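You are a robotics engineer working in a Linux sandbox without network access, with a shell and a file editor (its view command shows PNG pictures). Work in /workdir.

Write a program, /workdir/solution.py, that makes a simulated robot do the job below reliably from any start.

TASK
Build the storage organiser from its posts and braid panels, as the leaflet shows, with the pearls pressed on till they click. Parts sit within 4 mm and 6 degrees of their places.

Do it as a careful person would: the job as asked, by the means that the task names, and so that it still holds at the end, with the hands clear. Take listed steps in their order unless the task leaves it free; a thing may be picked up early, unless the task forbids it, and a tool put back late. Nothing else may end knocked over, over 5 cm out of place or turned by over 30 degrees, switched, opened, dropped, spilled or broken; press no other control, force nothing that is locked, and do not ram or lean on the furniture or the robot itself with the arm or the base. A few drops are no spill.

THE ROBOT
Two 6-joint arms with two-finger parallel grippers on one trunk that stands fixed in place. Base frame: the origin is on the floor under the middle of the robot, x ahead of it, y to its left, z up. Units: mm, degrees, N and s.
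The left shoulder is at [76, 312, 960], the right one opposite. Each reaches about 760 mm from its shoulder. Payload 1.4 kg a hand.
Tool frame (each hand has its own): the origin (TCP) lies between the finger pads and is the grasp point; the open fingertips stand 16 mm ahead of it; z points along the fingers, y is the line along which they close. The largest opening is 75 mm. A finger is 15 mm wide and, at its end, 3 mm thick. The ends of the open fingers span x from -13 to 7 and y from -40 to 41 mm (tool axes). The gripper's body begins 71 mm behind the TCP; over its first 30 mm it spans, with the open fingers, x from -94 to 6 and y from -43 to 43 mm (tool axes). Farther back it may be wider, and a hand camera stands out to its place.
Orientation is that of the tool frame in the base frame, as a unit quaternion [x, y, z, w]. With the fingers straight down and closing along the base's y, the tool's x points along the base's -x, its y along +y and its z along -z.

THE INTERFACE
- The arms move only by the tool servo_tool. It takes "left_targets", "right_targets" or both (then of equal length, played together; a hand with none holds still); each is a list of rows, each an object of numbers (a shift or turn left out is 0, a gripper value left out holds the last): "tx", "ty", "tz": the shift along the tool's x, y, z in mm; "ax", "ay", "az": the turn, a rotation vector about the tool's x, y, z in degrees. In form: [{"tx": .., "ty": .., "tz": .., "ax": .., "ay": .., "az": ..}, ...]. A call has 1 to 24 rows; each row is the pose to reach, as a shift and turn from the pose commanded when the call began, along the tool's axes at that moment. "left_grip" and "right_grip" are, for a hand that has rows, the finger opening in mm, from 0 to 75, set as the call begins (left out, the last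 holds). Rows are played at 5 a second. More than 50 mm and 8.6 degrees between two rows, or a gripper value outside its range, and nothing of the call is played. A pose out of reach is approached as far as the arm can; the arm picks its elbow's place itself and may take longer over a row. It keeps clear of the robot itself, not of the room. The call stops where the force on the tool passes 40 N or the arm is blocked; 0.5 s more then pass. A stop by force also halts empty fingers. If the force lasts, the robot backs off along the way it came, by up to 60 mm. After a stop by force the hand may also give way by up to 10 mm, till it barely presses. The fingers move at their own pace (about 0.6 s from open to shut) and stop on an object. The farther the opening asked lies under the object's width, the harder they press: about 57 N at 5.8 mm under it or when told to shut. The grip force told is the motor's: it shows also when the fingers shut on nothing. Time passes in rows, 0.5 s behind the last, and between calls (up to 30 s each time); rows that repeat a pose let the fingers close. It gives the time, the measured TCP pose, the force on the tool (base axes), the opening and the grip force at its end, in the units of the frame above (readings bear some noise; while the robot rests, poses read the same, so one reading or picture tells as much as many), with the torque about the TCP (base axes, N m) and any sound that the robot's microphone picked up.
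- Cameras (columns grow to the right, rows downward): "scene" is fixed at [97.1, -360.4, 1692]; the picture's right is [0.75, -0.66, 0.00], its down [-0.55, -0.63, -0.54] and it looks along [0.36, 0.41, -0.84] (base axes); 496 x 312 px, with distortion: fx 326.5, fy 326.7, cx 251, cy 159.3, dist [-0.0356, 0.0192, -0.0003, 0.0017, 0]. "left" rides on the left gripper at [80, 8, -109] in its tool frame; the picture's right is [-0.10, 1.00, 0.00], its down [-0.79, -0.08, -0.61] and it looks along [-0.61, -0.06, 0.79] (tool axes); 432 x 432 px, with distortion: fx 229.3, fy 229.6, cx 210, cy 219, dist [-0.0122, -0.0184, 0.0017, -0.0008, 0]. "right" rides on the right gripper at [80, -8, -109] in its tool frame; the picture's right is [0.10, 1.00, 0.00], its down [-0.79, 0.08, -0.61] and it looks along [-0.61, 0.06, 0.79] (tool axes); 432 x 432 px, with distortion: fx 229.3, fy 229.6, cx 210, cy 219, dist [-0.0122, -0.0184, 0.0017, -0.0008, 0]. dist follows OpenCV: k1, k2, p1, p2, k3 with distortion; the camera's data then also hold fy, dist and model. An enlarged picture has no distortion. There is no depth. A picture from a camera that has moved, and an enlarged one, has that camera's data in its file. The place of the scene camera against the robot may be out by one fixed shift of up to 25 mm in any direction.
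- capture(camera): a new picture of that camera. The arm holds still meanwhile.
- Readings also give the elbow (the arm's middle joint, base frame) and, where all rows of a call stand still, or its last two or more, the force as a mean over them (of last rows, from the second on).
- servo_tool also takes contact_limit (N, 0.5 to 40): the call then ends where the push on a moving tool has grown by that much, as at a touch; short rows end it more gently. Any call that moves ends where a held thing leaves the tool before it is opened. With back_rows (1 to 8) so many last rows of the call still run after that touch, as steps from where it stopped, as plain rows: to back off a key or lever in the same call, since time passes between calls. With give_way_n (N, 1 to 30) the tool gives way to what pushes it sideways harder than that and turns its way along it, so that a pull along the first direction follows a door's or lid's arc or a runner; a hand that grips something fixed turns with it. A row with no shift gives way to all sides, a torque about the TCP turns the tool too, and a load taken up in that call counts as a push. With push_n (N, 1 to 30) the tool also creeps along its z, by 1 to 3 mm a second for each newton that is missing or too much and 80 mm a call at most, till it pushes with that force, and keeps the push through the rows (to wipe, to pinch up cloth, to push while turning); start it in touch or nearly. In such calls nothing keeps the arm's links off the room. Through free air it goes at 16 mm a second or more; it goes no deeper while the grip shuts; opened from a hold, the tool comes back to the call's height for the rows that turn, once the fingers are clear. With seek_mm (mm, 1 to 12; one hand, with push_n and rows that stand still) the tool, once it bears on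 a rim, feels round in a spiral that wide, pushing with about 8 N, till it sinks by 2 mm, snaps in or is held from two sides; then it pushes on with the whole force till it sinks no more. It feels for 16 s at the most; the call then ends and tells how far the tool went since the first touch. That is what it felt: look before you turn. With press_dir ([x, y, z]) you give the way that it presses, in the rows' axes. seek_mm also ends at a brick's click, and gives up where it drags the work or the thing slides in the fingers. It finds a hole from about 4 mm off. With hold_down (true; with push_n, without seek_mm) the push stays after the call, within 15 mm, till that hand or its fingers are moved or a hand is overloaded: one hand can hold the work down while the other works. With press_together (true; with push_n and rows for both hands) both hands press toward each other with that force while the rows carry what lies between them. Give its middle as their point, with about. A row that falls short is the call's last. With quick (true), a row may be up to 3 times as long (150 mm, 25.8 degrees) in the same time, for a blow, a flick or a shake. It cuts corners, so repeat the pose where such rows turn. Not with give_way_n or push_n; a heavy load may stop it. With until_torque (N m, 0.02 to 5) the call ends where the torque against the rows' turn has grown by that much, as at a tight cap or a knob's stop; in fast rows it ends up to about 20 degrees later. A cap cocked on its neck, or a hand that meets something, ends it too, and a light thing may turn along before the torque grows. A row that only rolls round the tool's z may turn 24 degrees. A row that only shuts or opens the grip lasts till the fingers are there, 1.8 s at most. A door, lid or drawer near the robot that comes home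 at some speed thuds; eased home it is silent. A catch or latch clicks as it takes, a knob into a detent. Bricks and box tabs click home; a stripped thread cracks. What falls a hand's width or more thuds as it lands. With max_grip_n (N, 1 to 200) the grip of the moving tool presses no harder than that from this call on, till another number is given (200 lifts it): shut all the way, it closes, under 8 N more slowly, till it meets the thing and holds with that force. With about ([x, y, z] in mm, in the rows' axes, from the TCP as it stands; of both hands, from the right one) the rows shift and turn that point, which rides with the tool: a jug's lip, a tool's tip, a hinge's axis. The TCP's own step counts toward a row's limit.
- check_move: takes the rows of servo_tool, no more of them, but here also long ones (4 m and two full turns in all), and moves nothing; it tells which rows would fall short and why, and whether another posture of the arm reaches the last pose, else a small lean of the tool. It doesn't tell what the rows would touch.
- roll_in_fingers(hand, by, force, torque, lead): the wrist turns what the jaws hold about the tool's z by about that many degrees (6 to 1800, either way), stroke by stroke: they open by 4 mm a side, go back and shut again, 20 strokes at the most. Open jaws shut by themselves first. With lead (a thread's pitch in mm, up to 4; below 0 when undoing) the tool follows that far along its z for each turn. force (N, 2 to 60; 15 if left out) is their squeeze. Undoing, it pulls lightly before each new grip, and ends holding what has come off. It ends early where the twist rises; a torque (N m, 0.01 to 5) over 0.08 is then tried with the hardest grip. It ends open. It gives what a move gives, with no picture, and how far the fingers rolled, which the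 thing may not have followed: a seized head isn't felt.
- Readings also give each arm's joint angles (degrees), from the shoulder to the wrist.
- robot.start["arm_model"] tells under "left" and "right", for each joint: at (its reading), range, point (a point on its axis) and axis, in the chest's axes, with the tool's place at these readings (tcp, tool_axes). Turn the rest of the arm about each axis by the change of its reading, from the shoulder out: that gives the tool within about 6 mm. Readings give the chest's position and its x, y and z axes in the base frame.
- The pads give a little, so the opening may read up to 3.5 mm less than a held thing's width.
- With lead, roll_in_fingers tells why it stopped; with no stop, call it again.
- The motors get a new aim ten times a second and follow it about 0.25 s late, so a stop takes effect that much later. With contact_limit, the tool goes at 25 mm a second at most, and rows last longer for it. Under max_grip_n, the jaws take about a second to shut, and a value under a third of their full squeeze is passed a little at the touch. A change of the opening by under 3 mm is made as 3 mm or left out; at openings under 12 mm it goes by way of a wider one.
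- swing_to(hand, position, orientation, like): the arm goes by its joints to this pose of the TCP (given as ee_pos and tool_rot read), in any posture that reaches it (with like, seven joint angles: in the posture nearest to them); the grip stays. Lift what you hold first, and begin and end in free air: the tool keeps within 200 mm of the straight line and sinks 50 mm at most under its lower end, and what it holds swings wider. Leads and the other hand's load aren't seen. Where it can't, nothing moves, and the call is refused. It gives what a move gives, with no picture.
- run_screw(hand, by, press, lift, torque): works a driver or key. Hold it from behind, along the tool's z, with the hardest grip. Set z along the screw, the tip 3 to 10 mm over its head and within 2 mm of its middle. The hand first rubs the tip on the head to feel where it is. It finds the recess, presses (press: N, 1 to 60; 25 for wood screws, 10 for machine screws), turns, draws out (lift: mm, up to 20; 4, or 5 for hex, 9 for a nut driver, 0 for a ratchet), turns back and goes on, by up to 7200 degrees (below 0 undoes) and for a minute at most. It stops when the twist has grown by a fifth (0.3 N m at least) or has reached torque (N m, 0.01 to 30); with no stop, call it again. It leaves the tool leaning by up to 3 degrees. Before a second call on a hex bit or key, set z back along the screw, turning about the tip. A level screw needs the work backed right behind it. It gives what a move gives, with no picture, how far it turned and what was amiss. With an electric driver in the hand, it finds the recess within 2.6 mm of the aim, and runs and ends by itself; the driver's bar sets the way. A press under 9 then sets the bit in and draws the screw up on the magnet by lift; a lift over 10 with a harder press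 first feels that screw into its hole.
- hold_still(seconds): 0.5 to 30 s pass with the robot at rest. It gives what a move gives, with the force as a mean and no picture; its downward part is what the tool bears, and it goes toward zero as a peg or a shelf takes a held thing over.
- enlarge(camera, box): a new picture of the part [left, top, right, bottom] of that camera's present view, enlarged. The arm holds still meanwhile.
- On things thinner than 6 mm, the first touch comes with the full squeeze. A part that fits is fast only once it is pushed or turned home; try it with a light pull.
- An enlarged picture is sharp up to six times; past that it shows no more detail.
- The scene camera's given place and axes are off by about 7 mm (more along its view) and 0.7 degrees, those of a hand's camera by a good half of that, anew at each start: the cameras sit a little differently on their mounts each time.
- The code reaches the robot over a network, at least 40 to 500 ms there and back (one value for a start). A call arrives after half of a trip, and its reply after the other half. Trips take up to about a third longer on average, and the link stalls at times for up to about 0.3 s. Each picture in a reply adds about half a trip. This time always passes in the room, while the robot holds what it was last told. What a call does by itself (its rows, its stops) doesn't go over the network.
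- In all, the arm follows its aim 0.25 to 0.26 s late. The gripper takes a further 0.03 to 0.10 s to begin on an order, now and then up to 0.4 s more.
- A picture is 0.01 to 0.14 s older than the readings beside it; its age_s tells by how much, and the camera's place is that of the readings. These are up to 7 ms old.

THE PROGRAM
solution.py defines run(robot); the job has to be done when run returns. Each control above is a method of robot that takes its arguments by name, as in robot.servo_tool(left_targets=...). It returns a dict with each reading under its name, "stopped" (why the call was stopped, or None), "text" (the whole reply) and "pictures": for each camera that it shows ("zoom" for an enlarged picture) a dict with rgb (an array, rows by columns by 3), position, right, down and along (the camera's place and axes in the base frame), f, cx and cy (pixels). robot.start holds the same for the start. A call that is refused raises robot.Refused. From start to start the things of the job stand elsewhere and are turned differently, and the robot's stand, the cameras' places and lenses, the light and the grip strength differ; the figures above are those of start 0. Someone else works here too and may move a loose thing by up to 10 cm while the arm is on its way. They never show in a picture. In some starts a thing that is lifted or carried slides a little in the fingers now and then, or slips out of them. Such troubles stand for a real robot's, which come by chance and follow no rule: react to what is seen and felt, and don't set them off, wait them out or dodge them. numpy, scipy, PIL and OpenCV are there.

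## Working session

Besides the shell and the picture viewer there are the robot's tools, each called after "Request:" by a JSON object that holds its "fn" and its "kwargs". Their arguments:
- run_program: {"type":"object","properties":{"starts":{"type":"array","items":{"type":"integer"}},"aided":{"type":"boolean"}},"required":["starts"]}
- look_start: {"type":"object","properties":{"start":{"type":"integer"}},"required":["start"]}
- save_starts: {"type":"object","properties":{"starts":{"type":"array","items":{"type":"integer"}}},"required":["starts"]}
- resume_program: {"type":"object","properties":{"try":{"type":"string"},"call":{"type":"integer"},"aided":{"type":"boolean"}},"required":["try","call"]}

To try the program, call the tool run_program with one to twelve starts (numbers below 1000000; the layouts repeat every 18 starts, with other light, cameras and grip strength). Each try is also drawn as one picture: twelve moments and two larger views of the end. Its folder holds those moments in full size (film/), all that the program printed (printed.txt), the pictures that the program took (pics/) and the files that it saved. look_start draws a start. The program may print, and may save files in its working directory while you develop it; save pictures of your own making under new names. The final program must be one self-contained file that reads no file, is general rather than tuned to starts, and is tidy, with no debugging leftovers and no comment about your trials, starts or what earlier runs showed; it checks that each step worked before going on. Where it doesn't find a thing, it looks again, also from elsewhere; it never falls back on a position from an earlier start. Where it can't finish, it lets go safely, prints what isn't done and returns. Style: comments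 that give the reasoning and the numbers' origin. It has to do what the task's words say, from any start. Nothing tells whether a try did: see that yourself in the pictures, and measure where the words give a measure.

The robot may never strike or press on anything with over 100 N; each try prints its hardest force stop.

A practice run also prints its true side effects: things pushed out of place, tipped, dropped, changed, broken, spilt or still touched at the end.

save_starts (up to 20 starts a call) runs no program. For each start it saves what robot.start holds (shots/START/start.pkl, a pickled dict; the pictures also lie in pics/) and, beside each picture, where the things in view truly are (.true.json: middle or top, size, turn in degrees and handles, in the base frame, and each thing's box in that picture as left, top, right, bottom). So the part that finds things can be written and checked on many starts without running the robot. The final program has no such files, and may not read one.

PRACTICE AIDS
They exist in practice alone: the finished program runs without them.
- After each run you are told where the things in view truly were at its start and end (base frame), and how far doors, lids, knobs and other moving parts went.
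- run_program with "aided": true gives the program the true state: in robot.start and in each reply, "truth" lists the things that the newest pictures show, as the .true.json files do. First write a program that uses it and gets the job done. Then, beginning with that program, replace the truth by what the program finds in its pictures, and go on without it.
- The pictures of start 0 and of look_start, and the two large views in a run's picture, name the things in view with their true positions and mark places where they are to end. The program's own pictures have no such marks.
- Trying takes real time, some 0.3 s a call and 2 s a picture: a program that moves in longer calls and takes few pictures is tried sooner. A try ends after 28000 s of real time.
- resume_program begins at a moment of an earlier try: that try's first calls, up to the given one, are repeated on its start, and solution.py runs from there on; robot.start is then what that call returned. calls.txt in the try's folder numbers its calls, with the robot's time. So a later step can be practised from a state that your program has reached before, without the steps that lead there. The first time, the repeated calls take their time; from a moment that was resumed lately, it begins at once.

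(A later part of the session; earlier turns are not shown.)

```bash
cd /workdir; cat src/c_vision.py src/e_arm.py
```

```text
# ---------------------------------------------------------------- seeing


class Body:
    """A rigid thing whose pose can be fitted. A hand is a body that carries a camera."""

    def __init__(self, shape, frame, kind=""):
        self.shape, self.pose, self.kind = shape, frame, kind
        self.shade = self.moves = 0
        self.stand = None        # for a panel or the divider, the stand that holds it upright
        self.home = frame        # where a part rested before it was taken


class Picture:
    """One picture, taken from hand (a Body) by the camera at mount in the tool's frame."""

    def __init__(self, raw):
        self.rgb = np.array(raw["rgb"], np.uint8)
        self.focal = np.array([raw["f"], raw.get("fy", raw["f"])])
        self.centre = np.array([raw["cx"], raw["cy"]])
        self.dist = raw.get("dist")
        axes = np.array([raw["right"], raw["down"], raw["along"]]).T
        self.read = pose(raw["position"], Rotation.from_matrix(axes).as_matrix())
        self.hand = self.mount = self.side = None

    @property
    def camera(self):
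        return self.hand.pose @ self.mount

    def pixels(self, points):
        """Where points, given in the camera's frame, appear."""
        xy = points[..., :2] / np.maximum(points[..., 2:], 5)
        if self.dist is not None:
            k1, k2, p1, p2 = self.dist[:4]
            x, y = xy[..., 0], xy[..., 1]
            r2 = np.minimum(x * x + y * y, 2.2)
            gain = 1 + k1 * r2 + k2 * r2 * r2
            xy = np.stack([x * gain + 2 * p1 * x * y + p2 * (r2 + 2 * x * x),
                           y * gain + p1 * (r2 + 2 * y * y) + 2 * p2 * x * y], -1)
        return xy * self.focal + self.centre

    def project(self, points):
        return self.pixels(apply(inv(self.camera), points))

    def inside(self, uv, border=3):
        limit = np.array(self.rgb.shape[1::-1]) - 1 - border
        return ((uv > border) & (uv < limit)).all(-1)

    def sample(self, uv, image=None):
        image = self.rgb if image is None else image
        flat_uv = np.clip(uv.reshape(-1, 2), -9, 9999).astype(np.float32)
        count = len(flat_uv)
        grid = np.resize(flat_uv, (count // 1024 + 1, 1024, 2))
        out = cv2.remap(image, grid, None, cv2.INTER_LINEAR, borderMode=cv2.BORDER_REPLICATE)
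        return out.reshape(-1, image.shape[2])[:count].reshape(uv.shape[:-1] + image.shape[2:]).astype(np.float32)

    def hidden(self, points, bodies, grow=0.8):
        """Which points are out of sight behind the fingers or these bodies."""
        eye = self.camera[:3, 3]
        out = np.zeros(len(points), bool)
        for body in [self.hand, *bodies]:
            frame = inv(body.pose)
            local_eye, local = apply(frame, eye), apply(frame, points)
            near = body.shape.bounds.hides(local_eye, local, grow) & ~out
            if near.any():
                out[near] = np.any([solid.hides(local_eye, local[near], grow) for solid in body.shape.solids], 0)
        return out

    def visible_edges(self, body, others):
        rows = body.shape.edges(apply(inv(body.pose), self.camera[:3, 3]))
        points = apply(body.pose, rows[:, :3])
        local = apply(inv(self.camera), points)
        keep = self.inside(self.pixels(local)) & (local[:, 2] > 20)
        if body is not self.hand:
            keep[keep] = ~self.hidden(points[keep], [o for o in others if o is not body])
        return rows[keep]

    def normals(self, frame, rows):
        """Pixels and edge normals of a body's edge samples, the body being at frame."""
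        local = inv(self.camera) @ frame
        uv = self.pixels(apply(local, rows[:, :3]))
        along = unit(self.pixels(apply(local, rows[:, :3] + 0.2 * rows[:, 3:6])) - uv)
        return uv, np.c_[along[:, 1], -along[:, 0]]

    def find_edges(self, uv, normal, polarity, reach):
        """The likeliest edge within reach (px) along each normal, and its contrast."""
        offsets = np.arange(-np.ceil(reach) - 2, np.ceil(reach) + 2.01, 0.5)
        grid = uv[:, None] + offsets[None, :, None] * normal[:, None]
        along = np.c_[-normal[:, 1], normal[:, 0]][:, None]
        profile = sum(self.sample(grid + k * along) for k in (-1.5, -0.5, 0.5, 1.5)) / 4
        step = profile[:, 4:] + profile[:, 3:-1] - profile[:, 1:-3] - profile[:, :-4]
        size = np.linalg.norm(step, axis=2)
        size[step.sum(2) * polarity[:, None] < 0] = 0
        peak = (size[:, 1:-1] >= size[:, :-2]) & (size[:, 1:-1] > size[:, 2:])
        contrast = peak * size[:, 1:-1] / (profile.sum(2)[:, 3:-3] + 120)
        offsets = offsets[3:-3]
        best = np.argmax(np.sqrt(contrast) * np.exp(-0.5 * (offsets / reach) ** 2), 1)
        row = np.arange(len(best))
        a, b, c = (size[row, best + k] for k in range(3))
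        found = offsets[best] + 0.25 * np.clip((a - c) / np.minimum(a - 2 * b + c, -1e-6), -1, 1)
        return uv + found[:, None] * normal, contrast[row, best]

    @functools.lru_cache(30)
    def edge_map(self, blur):
        """The local structure tensor of the log colours, which lighting leaves much alone."""
        log = cv2.GaussianBlur(np.log(np.float32(self.rgb) + 30), (0, 0), max(0.7, 0.5 * blur))
        gx, gy = (cv2.Sobel(log, cv2.CV_32F, *d, scale=max(1, blur ** 0.5) / 8) for d in ((1, 0), (0, 1)))
        tensor = np.dstack([(gx * gx).sum(2), (gx * gy).sum(2), (gy * gy).sum(2)])
        return cv2.GaussianBlur(tensor, (0, 0), 0.7 * blur)

    def edge_score(self, uv, normal, blur):
        """From 0 to 1: how clearly an edge with this normal passes through each pixel."""
        xx, xy, yy = np.moveaxis(self.sample(uv, self.edge_map(round(max(blur, 0.5) * 2) / 2)), -1, 0)
        nx, ny = normal[..., 0], normal[..., 1]
        across = np.maximum(xx * nx * nx + 2 * xy * nx * ny + yy * ny * ny, 0)
        strength = np.maximum(np.sqrt(across) - 1.5 * np.sqrt(np.maximum(xx + yy - across, 0)), 0)
        return strength / (strength + 0.06) * self.inside(uv)

    def tints(self):
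        """From 0 to 255, how far each pixel stands out from those round it: as wood or gold, and as a leaf."""
        red, green, blue = np.moveaxis(np.log(cv2.GaussianBlur(np.float32(self.rgb), (0, 0), 1) + 10), -1, 0)

        def peaks(cue, angle):
            size = int(self.focal[0] * np.radians(angle))
            return cv2.morphologyEx(cue, cv2.MORPH_TOPHAT, np.ones((size, size), np.uint8))
        warm = peaks(np.minimum(red - blue, 2 * (green - blue)), 12)
        leaf = np.maximum(peaks(red - green - np.maximum(green - blue, 0), 4), 1.5 * peaks(green - red, 4) - 0.15)
        return np.uint8(255 * np.sqrt(np.clip(np.dstack([warm, leaf]) - 0.15, 0, 0.7) / 0.7))

    def leaf_match(self, body, shifts, others):
        """For each shift of a body, how many of the points on its leaves show red or green; and of how many."""
        eye, points = apply(inv(body.pose), self.camera[:3, 3]), body.shape.leaves
        points = apply(body.pose, points[points[:, 0] * unit(eye)[0] > 0.8])
        if len(points):
            points = points[self.inside(self.project(points)) & ~self.hidden(points, [o for o in others if o is not body])]
        if not len(points):
            return np.zeros(len(shifts)), 0
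        red, green, _ = np.moveaxis(np.log(self.sample(self.project(points + shifts[:, None])) + 10), -1, 0)
        return np.clip(np.maximum(red - green - 0.5, green - red - 0.2) / 0.4, 0, 1).sum(1), len(points)

    def scale(self, point):
        """Pixels per mm at a point."""
        return self.focal[0] / max(apply(inv(self.camera), point)[2], 30)


class Fit:
    """Fits the poses of bodies and hands to the edges in pictures, held by soft ties."""

    def __init__(self, pictures, others=()):
        self.pictures, self.others = list(pictures), list(others)
        self.free, self.shown, self.ties = [], [], []
        self.counts, self.support, self.information = {}, {}, None

    def tie(self, body, sigma, frame=None, to=None, axes=None, shown=True):
        """body lies at frame (on the body to, else in the room) within sigma.

        sigma holds three shifts and three turns, along the axes of the pose axes, which is
        given in the body's own frame.
        """
        if frame is None:
            frame = body.pose if to is None else inv(to.pose) @ body.pose
        self.ties.append((body, to, frame, np.eye(4) if axes is None else axes, np.array(sigma, float)))
        if body not in self.free:
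            self.free.append(body)
            if shown:
                self.shown.append(body)
        return self

    def tie_hands(self, shift=0.7, angle=0.15):
        """The calibrated arm is good to about this much (its gears' play remains)."""
        for hand in {id(p.hand): p.hand for p in self.pictures}.values():
            self.tie(hand, [shift] * 3 + [angle] * 3, shown=False)
        return self

    def slot(self, body):
        return slice(6 * self.free.index(body), 6 * self.free.index(body) + 6)

    def measure(self, reach):
        found = []
        for picture in self.pictures:
            for body in self.shown:
                rows = picture.visible_edges(body, self.shown + self.others)
                if len(rows):
                    scale = picture.scale(apply(body.pose, rows[:, :3].mean(0)))
                    pixels = float(np.clip(reach * scale, 1.5, 25))
                    uv, normal = picture.normals(body.pose, rows)
                    edge, contrast = picture.find_edges(uv, normal, rows[:, 6], pixels)
                    found.append((picture, body, rows[:, :3], edge, normal, contrast, pixels, scale))
        return found

    def step(self, found):
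        size = 6 * len(self.free)
        matrix, gradient = np.zeros((size, size)), np.zeros(size)
        self.counts = {body: np.zeros(2) for body in self.shown}
        for picture, body, points, edge, normal, contrast, pixels, scale in found:
            to_camera = inv(picture.camera) @ body.pose
            local = apply(to_camera, points)
            miss = ((picture.pixels(local) - edge) * normal).sum(1)
            slope = np.c_[normal, -(normal * local[:, :2]).sum(1) / local[:, 2]] * picture.focal[0] / local[:, 2:]
            rows = np.zeros((len(miss), size))
            in_body = slope @ to_camera[:3, :3]
            rows[:, self.slot(body)] = np.c_[in_body, np.radians(np.cross(points, in_body))]
            if picture.hand in self.free:
                in_hand = slope @ picture.mount[:3, :3].T
                lever = apply(picture.mount, local)
                rows[:, self.slot(picture.hand)] -= np.c_[in_hand, np.radians(np.cross(lever, in_hand))]
            # Samples on one edge share their errors, so each counts as rather noisy.
            noise = np.hypot(0.45, 0.2 * scale)
            weight = np.clip(contrast / 0.08 - 0.25, 0, 1) / (1 + (miss / (0.55 * pixels)) ** 2) ** 2 / noise ** 2
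            matrix += rows.T @ (weight[:, None] * rows)
            gradient += rows.T @ (weight * miss)
            self.counts[body] += ((contrast > 0.03) & (np.abs(miss) < max(0.7, 0.4 * scale))).sum(), len(miss)
        self.support = {body: self.borne_out([body]) for body in self.shown}
        self.information = matrix.copy()
        for body, to, frame, axes, sigma in self.ties:
            relative = body.pose if to is None else inv(to.pose) @ body.pose
            miss = six_of(inv(frame @ axes) @ relative @ axes) / sigma
            rows = np.zeros((6, size))
            rows[:, self.slot(body)] = adjoint(inv(axes)) / sigma[:, None]
            if to in self.free:
                rows[:, self.slot(to)] = -adjoint(inv(relative @ axes)) / sigma[:, None]
            matrix += rows.T @ rows
            gradient += rows.T @ miss
        change = -np.linalg.solve(matrix, gradient)
        for body in self.free:
            body.pose = body.pose @ pose6(change[self.slot(body)])

    def borne_out(self, bodies):
        """The share and the number of these bodies' edge samples that the pictures confirm."""
        good, total = sum(self.counts[body] for body in bodies)
        return good / max(total, 1), int(good)

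    def solve(self, reaches=(2.5, 1.5, 0.9, 0.6)):
        """reaches: how far (mm) to look for each edge, pass by pass."""
        for reach in reaches:
            found = self.measure(reach)
            for _ in range(3):
                self.step(found)
        return self


def adjoint(frame):
    """Carries a small motion (mm, degrees) from a frame's axes to those of its parent."""
    rot = frame[:3, :3]
    out = np.zeros((6, 6))
    out[:3, :3] = out[3:, 3:] = rot
    out[:3, 3:] = np.radians(np.cross(frame[:3, 3], rot.T).T)
    return out


def best_shift(pictures, bodies, shifts, step, others=()):
    """The shift at which some bodies, moved together, match the pictures best, and its score."""
    total, count = np.zeros(len(shifts)), 10
    for picture, body in itertools.product(pictures, bodies):
        rows = picture.visible_edges(body, others)
        rows = rows[::max(1, len(rows) // 130)]
        if len(rows) >= 8:
            _, normal = picture.normals(body.pose, rows)
            points = apply(body.pose, rows[:, :3])
            blur = 0.4 * step * picture.scale(points.mean(0))
            total += picture.edge_score(picture.project(points + shifts[:, None]), normal[None], blur).sum(1)
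            vivid, points = picture.leaf_match(body, shifts, others)
            total, count = total + 2 * vivid, count + len(rows) + 2 * points
    # Among equals, the smallest shift wins.
    index = np.argmax(total - 0.01 * np.linalg.norm(shifts, axis=1))
    return shifts[index], total[index] / count


def search(pictures, body, frames, shifts, step, others=()):
    """Moves body to the best of the frames, each tried at all shifts; returns the score."""
    best = (-1.0, body.pose)
    for body.pose in frames:
        shift, score = best_shift(pictures, [body], shifts, step, others)
        if score > best[0]:
            best = (score, shifted(body.pose, shift))
    body.pose = best[1]
    return best[0]


def grid(reach, step, first=EX, second=EY, second_reach=None):
    """Shifts that cover a rectangle."""
    a, b = (np.linspace(-r, r, 2 * int(round(r / step)) + 1)
            for r in (reach, reach if second_reach is None else second_reach))
    return (a[:, None, None] * first + b[None, :, None] * second).reshape(-1, 3)


def across_sight(picture, point, reach, step):
    """Shifts that cover a cube round a point, coarsely along the line of sight."""
    sight = unit(point - picture.camera[:3, 3])
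    first = unit(np.cross(sight, picture.camera[:3, 1]))
    plane = grid(reach, step, first, np.cross(sight, first))
    return np.vstack([plane + depth * sight for depth in np.linspace(-reach, reach, 2 * int(reach / 5) + 1) * (reach >= 5)])


# ---------------------------------------------------------------- moving
# The joints stick and slip, in jumps of up to half a degree, so small corrections do not work.
# A pose is reached well only by a run-up that turns every joint the same way each time.

RUN_UP = np.array([0.7, -1.5, -1.2, 2.5, 2.5, 2.5])      # degrees; raises the hand by about 20 mm
RUN_UP_LAG = np.array([-0.07, 0.25, 0.13, -0.68, -0.36, -0.5])    # command minus reading after it
FRICTION = np.array([0.08, 0.3, 0.2, 0.55, 0.42, 0.5])   # degrees that a turning joint trails by
STIFFNESS = np.array([430.0, 430, 300, 10, 10, 10])      # N m per radian, from pressing on the table
WRIST_ONLY = np.array([0, 0, 0, 1, 1, 1])


class Trouble(Exception):
    """A step did not work; the job looks round again and goes on from what it finds."""


class Arm:
    """One arm with its hand and camera. Poses that come in and go out are true poses."""

    def __init__(self, robot, calibration, side):
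        self.robot, self.calibration, self.side = robot, calibration, side
        self.name = "left" if side > 0 else "right"
        self.lens = [robot.start["pictures"][self.name][key] for key in ("f", "cx", "cy")]
        self.shoulder = JOINT_POINTS[0] + 300 * side * EY
        self.lag, self.heard = RUN_UP_LAG.copy(), ""
        self.held = self.grasp = None        # the part in the fingers, and its pose in the tool's frame
        self.failed_at = []                  # poses of the tool at which steps have failed
        self.note(robot.start)
        self.command, self.in_step = self.joints, False
        self.home = pose((300, 400 * side, 1000), tool_axes(0, 0))     # before its shoulder, out of the way

    def note(self, reply):
        self.reply = reply
        rot = Rotation.from_quat(reply[self.name + "_tool_rot"]).as_matrix()
        self.joints = joints_for(self.side, pose(reply[self.name + "_ee_pos"], rot))
        self.width = reply[self.name + "_width"]
        self.force = np.array(reply[self.name + "_ft_force"])
        self.heard += str(reply.get("heard") or "")

    @property
    def pose(self):
        return self.pose_at(self.joints)

    def pose_at(self, joints):
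        return self.calibration.errors[self.side].true(joints)

    def joints_at(self, tool):
        return self.calibration.errors[self.side].joints(tool)

    def room(self, tool):
        return joint_room(self.joints_at(tool))

    def row(self, start, end):
        return six_of(inv(chain(self.side, start)[0]) @ chain(self.side, end)[0])

    def cut(self, start, end):
        """A move of the joints in steps as short as the servo asks for."""
        for count in itertools.count(1):
            leg = np.linspace(start, end, count + 1)
            if all(np.linalg.norm(row[:3]) < 44 and np.linalg.norm(row[3:]) < 7.5 for row in map(self.row, leg, leg[1:])):
                return list(leg[1:])

    def play(self, commands, grip=None, **options):
        """Plays joint commands as rows of the servo."""
        path = [joints for start, end in zip([self.command, *commands], commands) for joints in self.cut(start, end)]
        if grip is not None:
            options[self.name + "_grip"] = float(grip)
        while path:
            # Far from a call's start, a small turn would show as a large step between two rows.
            rows = list(itertools.takewhile(lambda row: np.linalg.norm(row[3:]) < 80,
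                                            (self.row(self.command, joints) for joints in path[:24])))
            targets = [dict(zip(("tx", "ty", "tz", "ax", "ay", "az"), row.tolist())) for row in rows]
            self.note(self.robot.servo_tool(**{self.name + "_targets": targets}, **options))
            self.command, path = path[len(rows) - 1], path[len(rows):]
            if self.reply["stopped"] or "out of reach" in self.reply["text"]:
                self.command, self.in_step = self.joints, False
                raise Trouble("the %s arm did not get there: %s" % (self.name, self.reply["stopped"] or "out of reach"))

    def swing(self, joints):
        """A move in free air. Unlike rows it is absolute, so the command is known again after it."""
        read = chain(self.side, joints)[0]
        self.note(self.robot.swing_to(hand=self.name, position=read[:3, 3].tolist(),
                                      orientation=Rotation.from_matrix(read[:3, :3]).as_quat().tolist()))
        self.command, self.in_step = joints, not self.reply["stopped"]

    def follow(self, path, rest=0, **options):
        """Goes through joint readings; each command leads by the joint's friction."""
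        if min(map(joint_room, path)) < min(-4, joint_room(self.joints) - 1):
            raise Trouble("the way is out of the %s arm's reach" % self.name)
        steps = np.diff([self.joints, *path], axis=0)
        commands = [joints + FRICTION * np.clip(step / 0.1, -1, 1) for joints, step in zip(path, steps)]
        self.play(commands + commands[-1:] * rest, **options)

    def straight(self, start, end, step):
        change = turn_of(end[:3, :3] @ start[:3, :3].T)
        count = int(max(np.linalg.norm(end[:3, 3] - start[:3, 3]) / step, np.linalg.norm(change) / 5)) + 1
        return [self.joints_at(pose(start[:3, 3] + t * (end[:3, 3] - start[:3, 3]), turn(t * change) @ start[:3, :3]))
                for t in np.linspace(0, 1, count + 1)[1:]]

    def line(self, tool, step=15.0, **options):
        self.follow(self.straight(self.pose, tool, step), **options)

    def fingers(self, opening, **options):
        self.play([self.command] * 5, grip=opening, **options)

    def relax(self):
        """Takes the strain off the wrist, so that the hand stays put when it lets go."""
        self.play([np.where(WRIST_ONLY, self.joints, self.command)] * 2)

    def slopes(self, point):
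        """How a point of the room that rides with the tool moves, in mm per degree of each joint."""
        tool, axes, points = chain(self.side, self.joints)
        back = self.pose @ inv(tool)
        return np.radians(np.cross(axes @ back[:3, :3].T, point - apply(back, points))).T

    def bias(self, point, force):
        """What to add to the joints' commands for the tool to push with force (N) at a point."""
        return np.degrees(np.degrees(self.slopes(point)).T @ force / 1000 / STIFFNESS)

    def dip(self, point, depth):
        """The turn of the shoulder that lowers a point. While it alone turns, nothing else slips."""
        return np.eye(6)[1] * depth / -self.slopes(point)[2, 1]

    def misses(self, contact, points):
        """How far points of the tool would land from their places at contact after a dip."""
        now, goal = apply(self.pose, points), apply(contact, points)
        landing = self.joints + self.dip(now[0], now[0, 2] - goal[0, 2])
        return apply(self.pose_at(landing), points) - goal

    def poise(self, contact, points, gap, within):
        """Stops gap over contact, such that a dip takes the points there within so many mm."""
        for tried in range(7):
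            goal = self.joints_at(contact) - self.dip(apply(contact, points[0]), gap)
            self.play([goal + self.lag + RUN_UP * share for share in (1, 1, 1, 0.67, 0.33, 0, 0)])
            self.lag = 0.5 * self.lag + 0.5 * np.clip(self.command - self.joints, -1.5, 1.5)
            miss = np.abs(self.misses(contact, points)[:, :2]).max()
            if miss < within * (1 + 0.15 * tried):
                break
        return miss

    def look(self, point=None, size=None, frame=None):
        """A picture; with point and size (mm), or a frame (pixels), an enlarged one of that spot."""
        if point is not None:
            focal, *centre = self.lens
            x, y, z = apply(inv(self.pose @ self.calibration.mount[self.side]), point)
            half = int(np.clip(focal * size / 2 / z * (1 + (x * x + y * y) / z ** 2 / 2), 36, 215))
            u, v = np.clip(centre + focal * np.array([x, y]) / z, half, 431 - half)
            frame = [int(u) - half, int(v) - half, int(u) + half, int(v) + half]
        if frame:
            raw = self.robot.enlarge(camera=self.name, box=frame)["pictures"]["zoom"]
        else:
            raw = self.robot.capture(camera=self.name)["pictures"][self.name]
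        picture = Picture(raw)
        picture.side, picture.hand = self.side, Body(hand_shape(self.width), np.eye(4))
        return self.calibration.place(picture)
```

```bash
cd /workdir; cat src/f_plan.py src/g_find.py
```

```text
# ---------------------------------------------------------------- planning

APPROACH = 42.0      # the hand stops this far before a grasp and looks
SLACK = 6.0          # a plan that is not cheaper by this much is not worth looking for


class Obstacles:
    """The bounding boxes of some bodies, over the table."""

    def __init__(self, bodies):
        self.frames = np.array([inv(b.pose @ pose(b.shape.centre)) for b in bodies])
        self.halves = np.array([b.shape.half for b in bodies])

    def distances(self, points):
        local = points @ self.frames[:, :3, :3].transpose(0, 2, 1) + self.frames[:, None, :3, 3]
        out = np.abs(local) - self.halves[:, None]
        return (np.linalg.norm(np.maximum(out, 0), axis=2) + np.minimum(out.max(2), 0)).min(0)

    def clearance(self, points):
        return min(self.distances(points).min(), points[:, 2].min() - TABLE_Z)

    def hand_gap(self, tools, opening):
        """The least gap round a hand at these poses; its fingertips may come 5 mm nearer the table."""
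        points = hand_points(opening)
        return min(self.clearance(apply(tool, points) + 5 * EZ * (points[:, 2:] > 0)) for tool in tools)


def backed(tool, distance):
    return tool @ pose((0, 0, -distance))


def raised(arm, tool, height):
    """The pose that much higher, drawn toward the shoulder where the arm would not reach it."""
    inward, best = unit((arm.shoulder - tool[:3, 3]) * (1, 1, 0)), (-np.inf, None)
    for pull in np.linspace(0, 1.5 * height, 16):
        higher = shifted(tool, height * EZ + pull * inward)
        best = max(best, (arm.room(higher), higher), key=lambda entry: entry[0])
        if best[0] > 0:
            break
    return best[1]


def route(arm, goal, obstacles, points):
    """Up, across by the joints and down again, as low as leaves room; returns the three legs."""
    start, best = arm.pose, (-np.inf, None)

    def clearance(path):
        return min([obstacles.clearance(apply(arm.pose_at(joints), points)) - 500 * (joint_room(joints) < -4)
                    for joints in path], default=99)

    def round_trunk(joints):
        gap = trunk_gap(joints)
        return joints if gap > 0 else arm.joints_at(shifted(arm.pose_at(joints), -gap * EX))

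    ends = [[arm.straight(tool, raised(arm, tool, h), 20) if h else [] for h in (0, 30, 60, 100, 150)]
            for tool in (start, goal)]
    # A leg is blamed only for coming closer to things than its end has to be.
    needed = [min(clearance([arm.joints_at(tool)]) - 2, 15) for tool in (start, goal)]
    spare = [[clearance(leg) - need for leg in legs] for legs, need in zip(ends, needed)]
    for i, j in sorted(itertools.product(range(5), repeat=2), key=sum):
        up, down = [arm.joints] + ends[0][i], [arm.joints_at(goal)] + ends[1][j]
        shift = np.linalg.norm(arm.pose_at(up[-1])[:3, 3] - arm.pose_at(down[-1])[:3, 3])
        count = int(max(shift / 30, np.abs(down[-1] - up[-1]).max() / 5)) + 3
        across = [up[-1] + (down[-1] - up[-1]) * (1 - np.cos(t)) / 2 for t in np.linspace(0, np.pi, count)]
        margin = min(spare[0][i], spare[1][j])
        if margin > best[0]:
            across[:-1] = map(round_trunk, across[:-1])
            margin = min(margin, clearance(across) - min(25, 4 + shift / 8))
        if margin > best[0]:
            best = (margin, (up[1:], across[1:], down[-2::-1]))
        if margin >= 0:
            break
    return best[1]


def is_upright(part):
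    return lean_of(part.pose) < 30


class Grasp:
    """A way to take a part: the tool's pose, and the part's pose in the tool's frame once it is held.

    A part turns to suit the fingers, so where the reach is short they may come in askew.
    """

    def __init__(self, part, point, yaw, width, tilt, skew, side, cost):
        lying = not is_upright(part)
        # A lying part is taken 12 mm from the fingertips, which stay 3 mm over the ground: 8 under its axis.
        depth = 12 * np.cos(np.radians(tilt)) + 8 * np.sin(np.radians(abs(tilt)))
        centre = apply(part.pose, point) + (depth - 8) * EZ * lying
        self.tool, square_on = (backed(pose(centre, axes), 4 * lying)
                                for axes in (tool_axes(yaw + skew, tilt, side), tool_axes(yaw, tilt)))
        self.held, self.width, self.cost = inv(square_on) @ part.pose, width, cost
        self.skew = abs(skew) + 2 * abs(side)
        self.opening = self.goal = self.goal_tool = None


def grasps(part):
    """The ways to take a part, the plainest first."""
    frame, upright = part.pose, is_upright(part)
    along = np.degrees(np.arctan2(frame[1, 2], frame[0, 2]))
    tilts, skews, sides = range(-10 if upright else -35, 56 if upright else 46, 5), (0,), (0,)
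    if part.shape in FLAT:
        holds = [((0, y, part.shape.height - depth), yaw_of(frame) + k, 6, abs(y) / 4 + 14 - depth)
                 for k in (90, -90) for y in (0, -12, 12, -22, 22) for depth in (14, 7)]
        tilts, skews, sides = range(-31, 54, 7), (0, 8, 16, 24), (0, 7, -7)
    elif part.shape is PEARL and upright:
        holds = [((0, 0, 19), yaw, 23, 0) for yaw in range(0, 360, 20)]
    elif part.shape is PEARL:
        holds = [((0, 0, 16), along + k, 23, 0) for k in (0, 180)] + [((0, 0, 15), along + k, 30, 12) for k in (90, -90)]
        skews = (0, 15)
    elif upright:
        holds = [((0, 0, z), yaw_of(frame) + k, 22, (z - 46) / 2) for k in (0, 90, 180, 270) for z in (46, 55)]
        skews = (0, 12, 24)
    else:
        holds = [((0, 0, z), along + k, 22, 0) for k in (0, 180) for z in (50, 33)]
        skews = (0, 12, 24, 34)
    ways = [(cost + 1.5 * abs(skew) + 4 * abs(side) + abs(tilt - 18) / 3, point, yaw, width, tilt, skew, side)
            for (point, yaw, width, cost), tilt, skew, side
            in itertools.product(holds, tilts, {sign * skew for skew in skews for sign in (1, -1)}, sides)]
    for cost, *way in sorted(ways):
        yield Grasp(part, *way, cost)


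def reach_cost(arm, tools, least=0.5):
    """Points for nearing the arm's limits, and for each time that a step has failed at the first pose."""
    room = np.inf
    for tool in tools:
        room = min(room, arm.room(tool))
        if room < least:
            return np.inf
    failures = sum(np.abs(six_of(inv(failed) @ tools[0])).max() < 16 for failed in arm.failed_at)
    return 2 * max(0, 9 - room) + 5 * max(0, least + 3 - room) + 35 * failures


def gap_cost(gap):
    return np.inf if gap < -3 else 4 * max(0, 8 - gap) + 8 * max(0, 1 - gap)


def choose_goal(arm, grasp, goals, obstacles, limit=np.inf):
    """Gives a grasp its cheapest goal under a limit; returns the cost, which is infinite if there is none.

    goals(grasp) yields, for each way of putting the part down: what the step needs to know, the
    tool's poses on the way, and a cost. Costs are points for whatever makes a move less sure.
    """
    best = np.inf
    for goal, tools, cost in goals(grasp):
        if cost < limit:
            # Seen from close by, a place may turn out to lie some millimetres farther off.
            cost += reach_cost(arm, tools, least=2.5)
        if cost < limit:
            cost += gap_cost(obstacles.hand_gap(tools, grasp.width + 12))
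        if cost < limit:
            best = limit = cost
            grasp.goal, grasp.goal_tool = goal, tools[0]
    return best


def plan(arm, part, goals, obstacles):
    """The cheapest grasp that takes part to one of the goals, or None."""
    best, best_cost = None, np.inf
    for grasp in grasps(part):
        if grasp.cost >= best_cost - SLACK:
            break
        approach = [backed(grasp.tool, distance) for distance in (0, 20, APPROACH)]
        grasp.cost += reach_cost(arm, [grasp.tool, approach[2], shifted(grasp.tool, 20 * EZ)])
        if grasp.cost >= best_cost - SLACK:
            continue
        for spare in (22, 14):
            opening = grasp.width + spare + grasp.skew / 2
            extra = gap_cost(obstacles.hand_gap(approach, opening)) + (22 - spare)
            if spare == 22 or extra < least:
                least, grasp.opening = extra, opening
            if least < 8:
                break
        grasp.cost += least
        if grasp.cost < best_cost:
            grasp.cost += choose_goal(arm, grasp, goals, obstacles, best_cost - grasp.cost)
        if grasp.cost < best_cost:
            best, best_cost = grasp, grasp.cost
    return best


# ---------------------------------------------------------------- finding things


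def rectified(picture, xs, ys, z, camera=None):
    """The picture's colours on a level grid, and which of them it really shows."""
    points = np.stack(np.broadcast_arrays(xs[:, None], ys[None], z), -1).astype(float)
    local = apply(inv(picture.camera if camera is None else camera), points)
    uv = picture.pixels(local)
    seen = picture.inside(uv) & (local[..., 2] > 30)
    seen[seen] = ~picture.hidden(apply(picture.camera, local[seen]), [], 4)
    return picture.sample(uv), seen


def spot_plate(picture, shape, pitches):
    """The likeliest pose of a light plate on the dark board; the camera's pitch may be off."""
    step, rim, top = 3.0, 14, BOARD_Z + shape.height
    xs, ys = np.arange(150, 850, step), np.arange(-450, 650, step)
    reach = np.ceil(np.hypot(*shape.half[:2]) / step + 5) * step
    x, y = np.meshgrid(*[np.arange(-reach, reach + 1, step)] * 2, indexing="ij")
    best = (-np.inf, None)
    for pitch in pitches:
        camera = picture.camera @ pose(rot=turn((pitch, 0, 0)))
        rgb, seen = rectified(picture, xs, ys, top, camera)
        light = np.log(rgb[..., 0] + 15)
        light = (np.clip(light - np.median(light[seen]), -0.6, 0.6) * seen).astype(np.float32)
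        for yaw in range(-45, 46, 3):
            c, s = np.cos(np.radians(yaw)), np.sin(np.radians(yaw))
            out = np.maximum(abs(c * x + s * y) - shape.half[0], abs(c * y - s * x) - shape.half[1])
            band = np.abs(out) < rim
            template = -np.sign(out) * band
            match = cv2.matchTemplate(light, (template - band * template[band].mean()).astype(np.float32), cv2.TM_CCORR)
            i, j = np.unravel_index(match.argmax(), match.shape)
            if match[i, j] > best[0]:
                best = (match[i, j], picture.camera @ inv(camera) @ flat(xs[i] + reach, ys[j] + reach, top, yaw))
    return best[1]


def sight_plate(calibration, picture, shape, guess, reach):
    """Fits a plate's holes near guess; if they are there, the calibration learns from it."""
    plate = Body(shape, guess)
    turns = [guess @ pose(rot=turn((0, lean, yaw))) for yaw in (-3, 0, 3) for lean in (-3, 0, 3)]
    search([picture], plate, turns if reach > 10 else [guess], grid(reach, 2), 2)
    fit = Fit([picture]).tie(plate, [15, 15, 15, 4, 4, 4]).solve((5, 3, 2, 1.5, 1))
    share, count = fit.support[plate]
    if share < 0.7 or count < 70:
        return False
    calibration.add(picture, plate, fit.information)
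    return True


def aimed(arm, eye, target, swivel=0.0, lean=0.0):
    """A pose within reach whose camera, near eye, has target in the clear part of its picture."""
    for _ in range(70):
        sight = np.asarray(target, float) - eye
        tilt = np.degrees(np.arctan2(np.hypot(*sight[:2]), -sight[2])) - 20
        rot = tool_axes(np.degrees(np.arctan2(sight[1], sight[0])) + swivel, tilt, lean)
        tool = pose(eye - rot @ camera_mount(arm.side)[:3, 3], rot)
        if arm.room(tool) > 5:
            break
        eye = eye + (5 * EX if eye[0] < 215 else 0.1 * (np.array([250, 300 * arm.side, 1060]) - eye))
    return tool


def viewpoint(arm, target, across, obstacles, other_joints):
    """Where a free hand's camera best watches target, looking along the level direction across."""
    mount, points, options = camera_mount(arm.side), hand_points(arm.width), []
    for azimuth, elevation, distance, aside in itertools.product(
            range(-150, 151, 15), (20, 30, 40, 50), (200, 250, 300, 360), (-25, 0, 25)):
        sight = turn((0, 0, azimuth)) @ turn((0, elevation, 0)) @ EX
        rot = tool_axes(azimuth + aside, 70 - elevation)
        tool = pose(target - distance * sight - rot @ mount[:3, 3], rot)
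        cost = distance / 300 + elevation / 60 + abs(aside) / 200 + 0.7 / (abs(sight @ across) + 0.05)
        if (tool[1, 3] - target[1]) * arm.side > 0 and backed(tool, TOOL_LENGTH)[0, 3] > 170:
            hidden = obstacles.distances(target - np.outer(range(24, 150, 8), sight)).min() < 4
            options.append((cost + 0.6 * hidden, tool))
    for cost, tool in sorted(options, key=lambda option: option[0]):
        if (arm.room(tool) > 6 and obstacles.clearance(apply(tool, points)) > 35
                and all(arms_gap(arm.joints_at(tool), joints, arm.side) > 60 for joints in other_joints)):
            return tool
    raise Trouble("there is no place to watch from")


def locate(pictures, part, reach, others=()):
    """Fits a part that rests on the table, near where it was; returns how well it matches."""
    start = part.pose
    middle = apply(start, part.shape.centre)
    frames = [pose(middle) @ flat(0, 0, 0, yaw) @ pose(-middle) @ start for yaw in (0, -8, 8)]
    step = reach / 10
    search(pictures, part, frames, grid(reach, step), step, others)
    level = inv(part.pose) @ pose(apply(part.pose, part.shape.centre))
    return Fit(pictures, others).tie(part, [9, 9, 1.5, 0.4, 0.4, 20], axes=level).solve().support[part]


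def locate_in_stand(pictures, part, reach, others=()):
    """Seen edge on, a panel is little more than a line, so it is fitted together with its stand."""
    stand = part.stand
    part.pose = stand.pose
    shift = best_shift(pictures, [part, stand], grid(reach, 1, *stand.pose[:3, :2].T, 6), 1, [*others, part])[0]
    part.pose = stand.pose = shifted(stand.pose, shift)
    fit = Fit(pictures, others).tie(stand, [5, 5, 0.7, 0.2, 0.2, 3]).tie(part, [0.7, 1, 0.3, 0.2, 1.5, 0.7], to=stand)
    return fit.solve((3.5, 2.5, 1.5, 0.9, 0.6)).borne_out([part, stand])


def tie_held(fit, arm, hand, slack):
    """The pads leave a part free to slide and turn in their own plane only."""
    across = 0.8 * min(slack, 1)
    sigma = [2.5 * slack, across, 2.5 * slack, across, 2 * slack, across]
    return fit.tie(arm.held, sigma, arm.grasp, to=hand, axes=inv(arm.grasp))


def find_held(arm, pictures, reach, others):
    """Seeks the held part in the fingers, first within reach (mm); returns whether it had moved much."""
    part, hand, watched = arm.held, pictures[0].hand, len(pictures) > 1
    # Its own hand sees a flat part edge on, which tells nothing of a slide.
    telling = pictures[-1:] if part.shape in FLAT else pictures

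    def fitted(frame):
        part.pose = frame
        share = tie_held(Fit(pictures, others), arm, hand, 6).solve((2, 1.2, 0.8)).support[part][0]
        vivid, points = pictures[-1].leaf_match(part, np.zeros((1, 3)), others)
        return share - (points - vivid[0]) / 50, part.pose

    best, far = fitted(hand.pose @ arm.grasp), False
    # Each stage has its reach, step and largest turn. The farther off a pose is, the more clearly it has to win.
    for span, step, most, lead in ((reach, 1, 2 * int(min(reach, 6)) * watched, 0.02), (24, 2, 18, 0.08)):
        trials, shifts = [], grid(span, step, *hand.pose[:3, [0, 2]].T)
        for angle in [0] if part.shape is PEARL else range(-most, most + 1, 2):
            frame = hand.pose @ pose(rot=turn((0, angle, 0))) @ arm.grasp
            trials.append((search(telling, part, [frame], shifts, step, others) - abs(angle) / 2000, part.pose))
        trials.sort(key=lambda trial: -trial[0])
        found = max((fitted(frame) for _, frame in trials[:3]), key=lambda result: result[0])
        if found[0] > best[0] + lead:
            best, far = found, span > 5
        if best[0] > 0.8:
            break
    part.pose = best[1]
    return far


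def outline(pictures, shape, frames, shifts):
    """A large thing such as the board, found by its outline, or None."""
    body = Body(shape, frames[0])
    search(pictures, body, frames, shifts, 10)
    fit = Fit(pictures).tie(body, [20, 20, 0.1, 0.02, 0.02, 5]).solve((9, 6, 4, 3))
    return body if fit.support[body][0] > 0.4 else None


def ground(plates, point):
    """The height of whatever lies under a point."""
    return max([TABLE_Z] + [plate.pose[2, 3] for plate in plates
                            if (np.abs(apply(inv(plate.pose), point)[:2]) < plate.shape.half[:2]).all()])


def votes(pictures, points, others=()):
    """The tints of points in the room, over all pictures that show them. Only what is really there agrees."""
    total, weights = np.zeros((len(points), 2)), np.full(len(points), 0.3)
    for picture in pictures:
        local = apply(inv(picture.camera), points)
        uv = picture.pixels(local)
        seen = picture.inside(uv) & (local[:, 2] > 30)
        if seen.any():
            seen[seen] = ~picture.hidden(points[seen], others, 4)
            weight = seen * np.minimum(picture.focal[0] / np.linalg.norm(local, axis=1), 1.2) ** 2
            total += weight[:, None] * picture.sample(uv, picture.tints) / 255
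            weights += weight
    return (total / weights[:, None]) ** 2


WARM, LEAF = 0, 1
# Per shape: its tint, points that have it, and the turns (degrees) to try when it stands and when it lies.
LOOKS = {DARK_POST: (WARM, [(0, 0, z) for z in (-2, 18, 40, 60)], range(0, 90, 15), range(0, 360, 10)),
         PEARL: (WARM, [(0, 0, 5)], [0], range(0, 360, 24)),
         PANEL: (LEAF, [(0, y, 32) for y in (-22, -14, 14, 22)], range(0, 180, 10), range(0, 180, 10)),
         DIVIDER: (WARM, [(0, y, z) for y in (-29, 29) for z in (25, 60, 95)], range(0, 180, 10), range(0, 360, 10))}


def candidates(pictures, shape, lean, spot, level):
    """Poses at which a shape would rest on this level, cover a spot and agree best with the tints."""
    tint, marks, *turns = LOOKS[shape]
    half = np.abs(turn((0, lean, 0))) @ shape.half
    cover = grid(half[0] + 6, max(4, half.max() / 9), second_reach=half[1] + 4)
    frames = [flat(*spot[:2], level + half[2], yaw) for yaw in turns[lean > 0]]
    shifts = np.array([cover @ frame[:3, :3].T for frame in frames])
    frames = [frame @ pose(rot=turn((0, lean, 0))) @ pose(-shape.centre) for frame in frames]
    points = np.array([apply(frame, marks) for frame in frames])[:, None] + shifts[:, :, None]
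    match = np.sqrt(votes(pictures, points.reshape(-1, 3))[:, tint]).reshape(points.shape[:-1]).mean(2) ** 2
    best = match.max(1)
    chosen = np.argsort(-best)[:6 if half.max() > 2 * half[:2].min() + 25 or lean and shape is not PEARL else None]
    return [shifted(frames[k], shifts[k, match[k].argmax()]) for k in chosen
            if best[k] > max(0.8 * best.max(), (0.27, 0.08)[tint])]


def clearest(pictures, spot, others):
    """The six pictures that show a spot largest and least hidden."""
    points = spot + np.outer([0, 12, 25], EZ)
    pictures = [p for p in pictures if p.inside(p.project(points), 8).any()]
    sizes = [p.scale(spot) * np.mean(p.inside(p.project(points), 8) & ~p.hidden(points, others)) for p in pictures]
    return [pictures[k] for k in np.argsort(sizes)[:-7:-1] if sizes[k] > 0]


def settle(pictures, part, others):
    """Fits a resting part to several pictures; returns the share of its edges that they bear out."""
    own = [copy.copy(picture) for picture in pictures]
    for picture in own:
        picture.hand = copy.copy(picture.hand)
    level = inv(part.pose) @ pose(apply(part.pose, part.shape.centre))
    # A panel's rows of rope look alike, so its height is not left to the fit.
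    height = 0.1 if part.shape is PANEL else 2
    fit = Fit(own, others).tie_hands(1, 0.2).tie(part, [9, 9, height, 0.5, 0.5, 20], axes=level)
    share, count = fit.solve((4, 2.5, 1.5, 1)).support[part]
    return count / (count / max(share, 0.01) + 15 * len(pictures))


def identify(pictures, spot, ways, levels, others):
    """The part that best explains a tinted spot, or None; ways are pairs of a shape and its lean."""
    found, known = [], Obstacles(others)
    for (shape, lean), level in itertools.product(ways, levels):
        frames = [frame for frame in candidates(pictures, shape, lean, spot, level)
                  if known.distances(apply(frame, LOOKS[shape][1])).min() > 0]
        if frames:
            body = Body(shape, frames[0])
            found.append((search(pictures[:4], body, frames, grid(9, 2.25), 3, others), body))
    found.sort(key=lambda entry: -entry[0])
    found = [(settle(pictures, body, others), body) for score, body in found[:3] if score > max(0.2, 0.75 * found[0][0])]
    share, body = max(found, key=lambda entry: entry[0], default=(0, None))
    DEBUG[:] = found  #D
    if share > 0.5 and known.distances(apply(body.pose, LOOKS[body.shape][1])).min() > 2:
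        return body
    return None


def colours(pictures, part, marks, others):
    """Red over green and green over blue (as logarithms) at points of a part, in each picture that shows them."""
    points, seen = apply(part.pose, marks), [(99, 99, 99)]
    for picture in pictures:
        uv = picture.project(points)
        seen += list(picture.sample(uv)[picture.inside(uv) & ~picture.hidden(points, others)])
    return -np.diff(np.log(np.array(seen) + 10))


def shade(pictures, part, others):
    """Above zero for a light post or a red panel, below it for a dark post or a green panel."""
    if part.shape is PANEL:
        face = colours(pictures, part, grid(28, 2, EY, EZ, 10) + 32 * EZ, others)
        return np.percentile(face[:, 0], (4, 96)).sum() - 0.15
    # Light wood is yellower than dark wood, and the stud is gold.
    wood, stud = (np.median(np.diff(colours(pictures, part, np.outer(heights, EZ), others)))
                  for heights in (range(5, 64, 6), (69, 71, 73)))
    return wood + stud / 2 - 0.15


KINDS = {DARK_POST: ("dark post", "light post"), PANEL: ("green panel", "red panel"),
         PEARL: ("pearl",), DIVIDER: ("divider",)}


def detect(pictures, wanted, area, plates, known):
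    """Looks over an area (level points) for parts of the wanted kinds; returns them and any new stands."""
    parts, stands = [], []
    for tint, height, fallen in ((WARM, 8, False), (LEAF, 33, False), (LEAF, 6, True), (WARM, 8, True)):
        spots = area * (1, 1, 0) + (BOARD_Z + height) * EZ
        score = None
        while True:
            ways = [(shape, lean) for shape, kinds in KINDS.items() for lean in (0, 90)
                    if sum(map(wanted.count, kinds)) > sum(part.shape is shape for part in parts)
                    and fallen == (lean > 0 and shape in FLAT) and (tint == WARM or shape is PANEL)]
            if not ways:
                break
            others = known + parts + stands
            if score is None:
                score = votes(pictures, spots)[:, tint]
                spots, score = spots[score > 0.1], score[score > 0.1]
                near = cKDTree(spots).query_ball_point(spots, 6.5)
                score = np.array([score[k].sum() / 9 for k in near]) * (Obstacles(others).distances(spots) > 6)
            if not len(score) or score.max() < 0.12:
                break
            spot = spots[score.argmax()]
            score[np.linalg.norm(spots - spot, axis=1) < 16] = 0
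            clear = clearest(pictures, spot, others)
            part = identify(clear, spot, ways, {ground(plates, spot + d) for d in grid(8, 8)}, others)
            DEBUG2.append((tint, height, spot, part, [(round(float(a), 2), KINDS[b.shape][0][:5], int(lean_of(b.pose) > 45)) for a, b in DEBUG]))  #D
            if part:
                part.shade = shade(clear, part, others) if len(KINDS[part.shape]) > 1 else 0
                parts.append(part)
                new = [part]
                if part.shape in FLAT and is_upright(part) and Obstacles(others).distances(part.pose[None, :3, 3] + 5 * EZ) > 3:
                    part.stand = Body(STAND, flat(*part.pose[:3, 3], yaw_of(part.pose)))
                    stands.append(part.stand)
                    new.append(part.stand)
                    locate_in_stand(clear, part, 6, others)
                # What lies behind the new part only seemed tinted.
                behind = (score > 0.12) & (np.linalg.norm(spots - spot, axis=1) < 170)
                score[behind] = np.minimum(score[behind], votes(pictures, spots[behind], others + new)[:, tint])
                score[Obstacles(new).distances(spots) < 8] = 0
    for shape, kinds in KINDS.items():
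        alike = sorted((part for part in parts if part.shape is shape), key=lambda part: part.shade)
        first = np.clip(sum(part.shade < 0 for part in alike), len(alike) - wanted.count(kinds[-1]), wanted.count(kinds[0]))
        for index, part in enumerate(alike):
            part.kind = kinds[0 if index < first else -1]
            part.shape = SHAPES[part.kind]
    return parts, stands


DEBUG, DEBUG2 = [], []  #D
```

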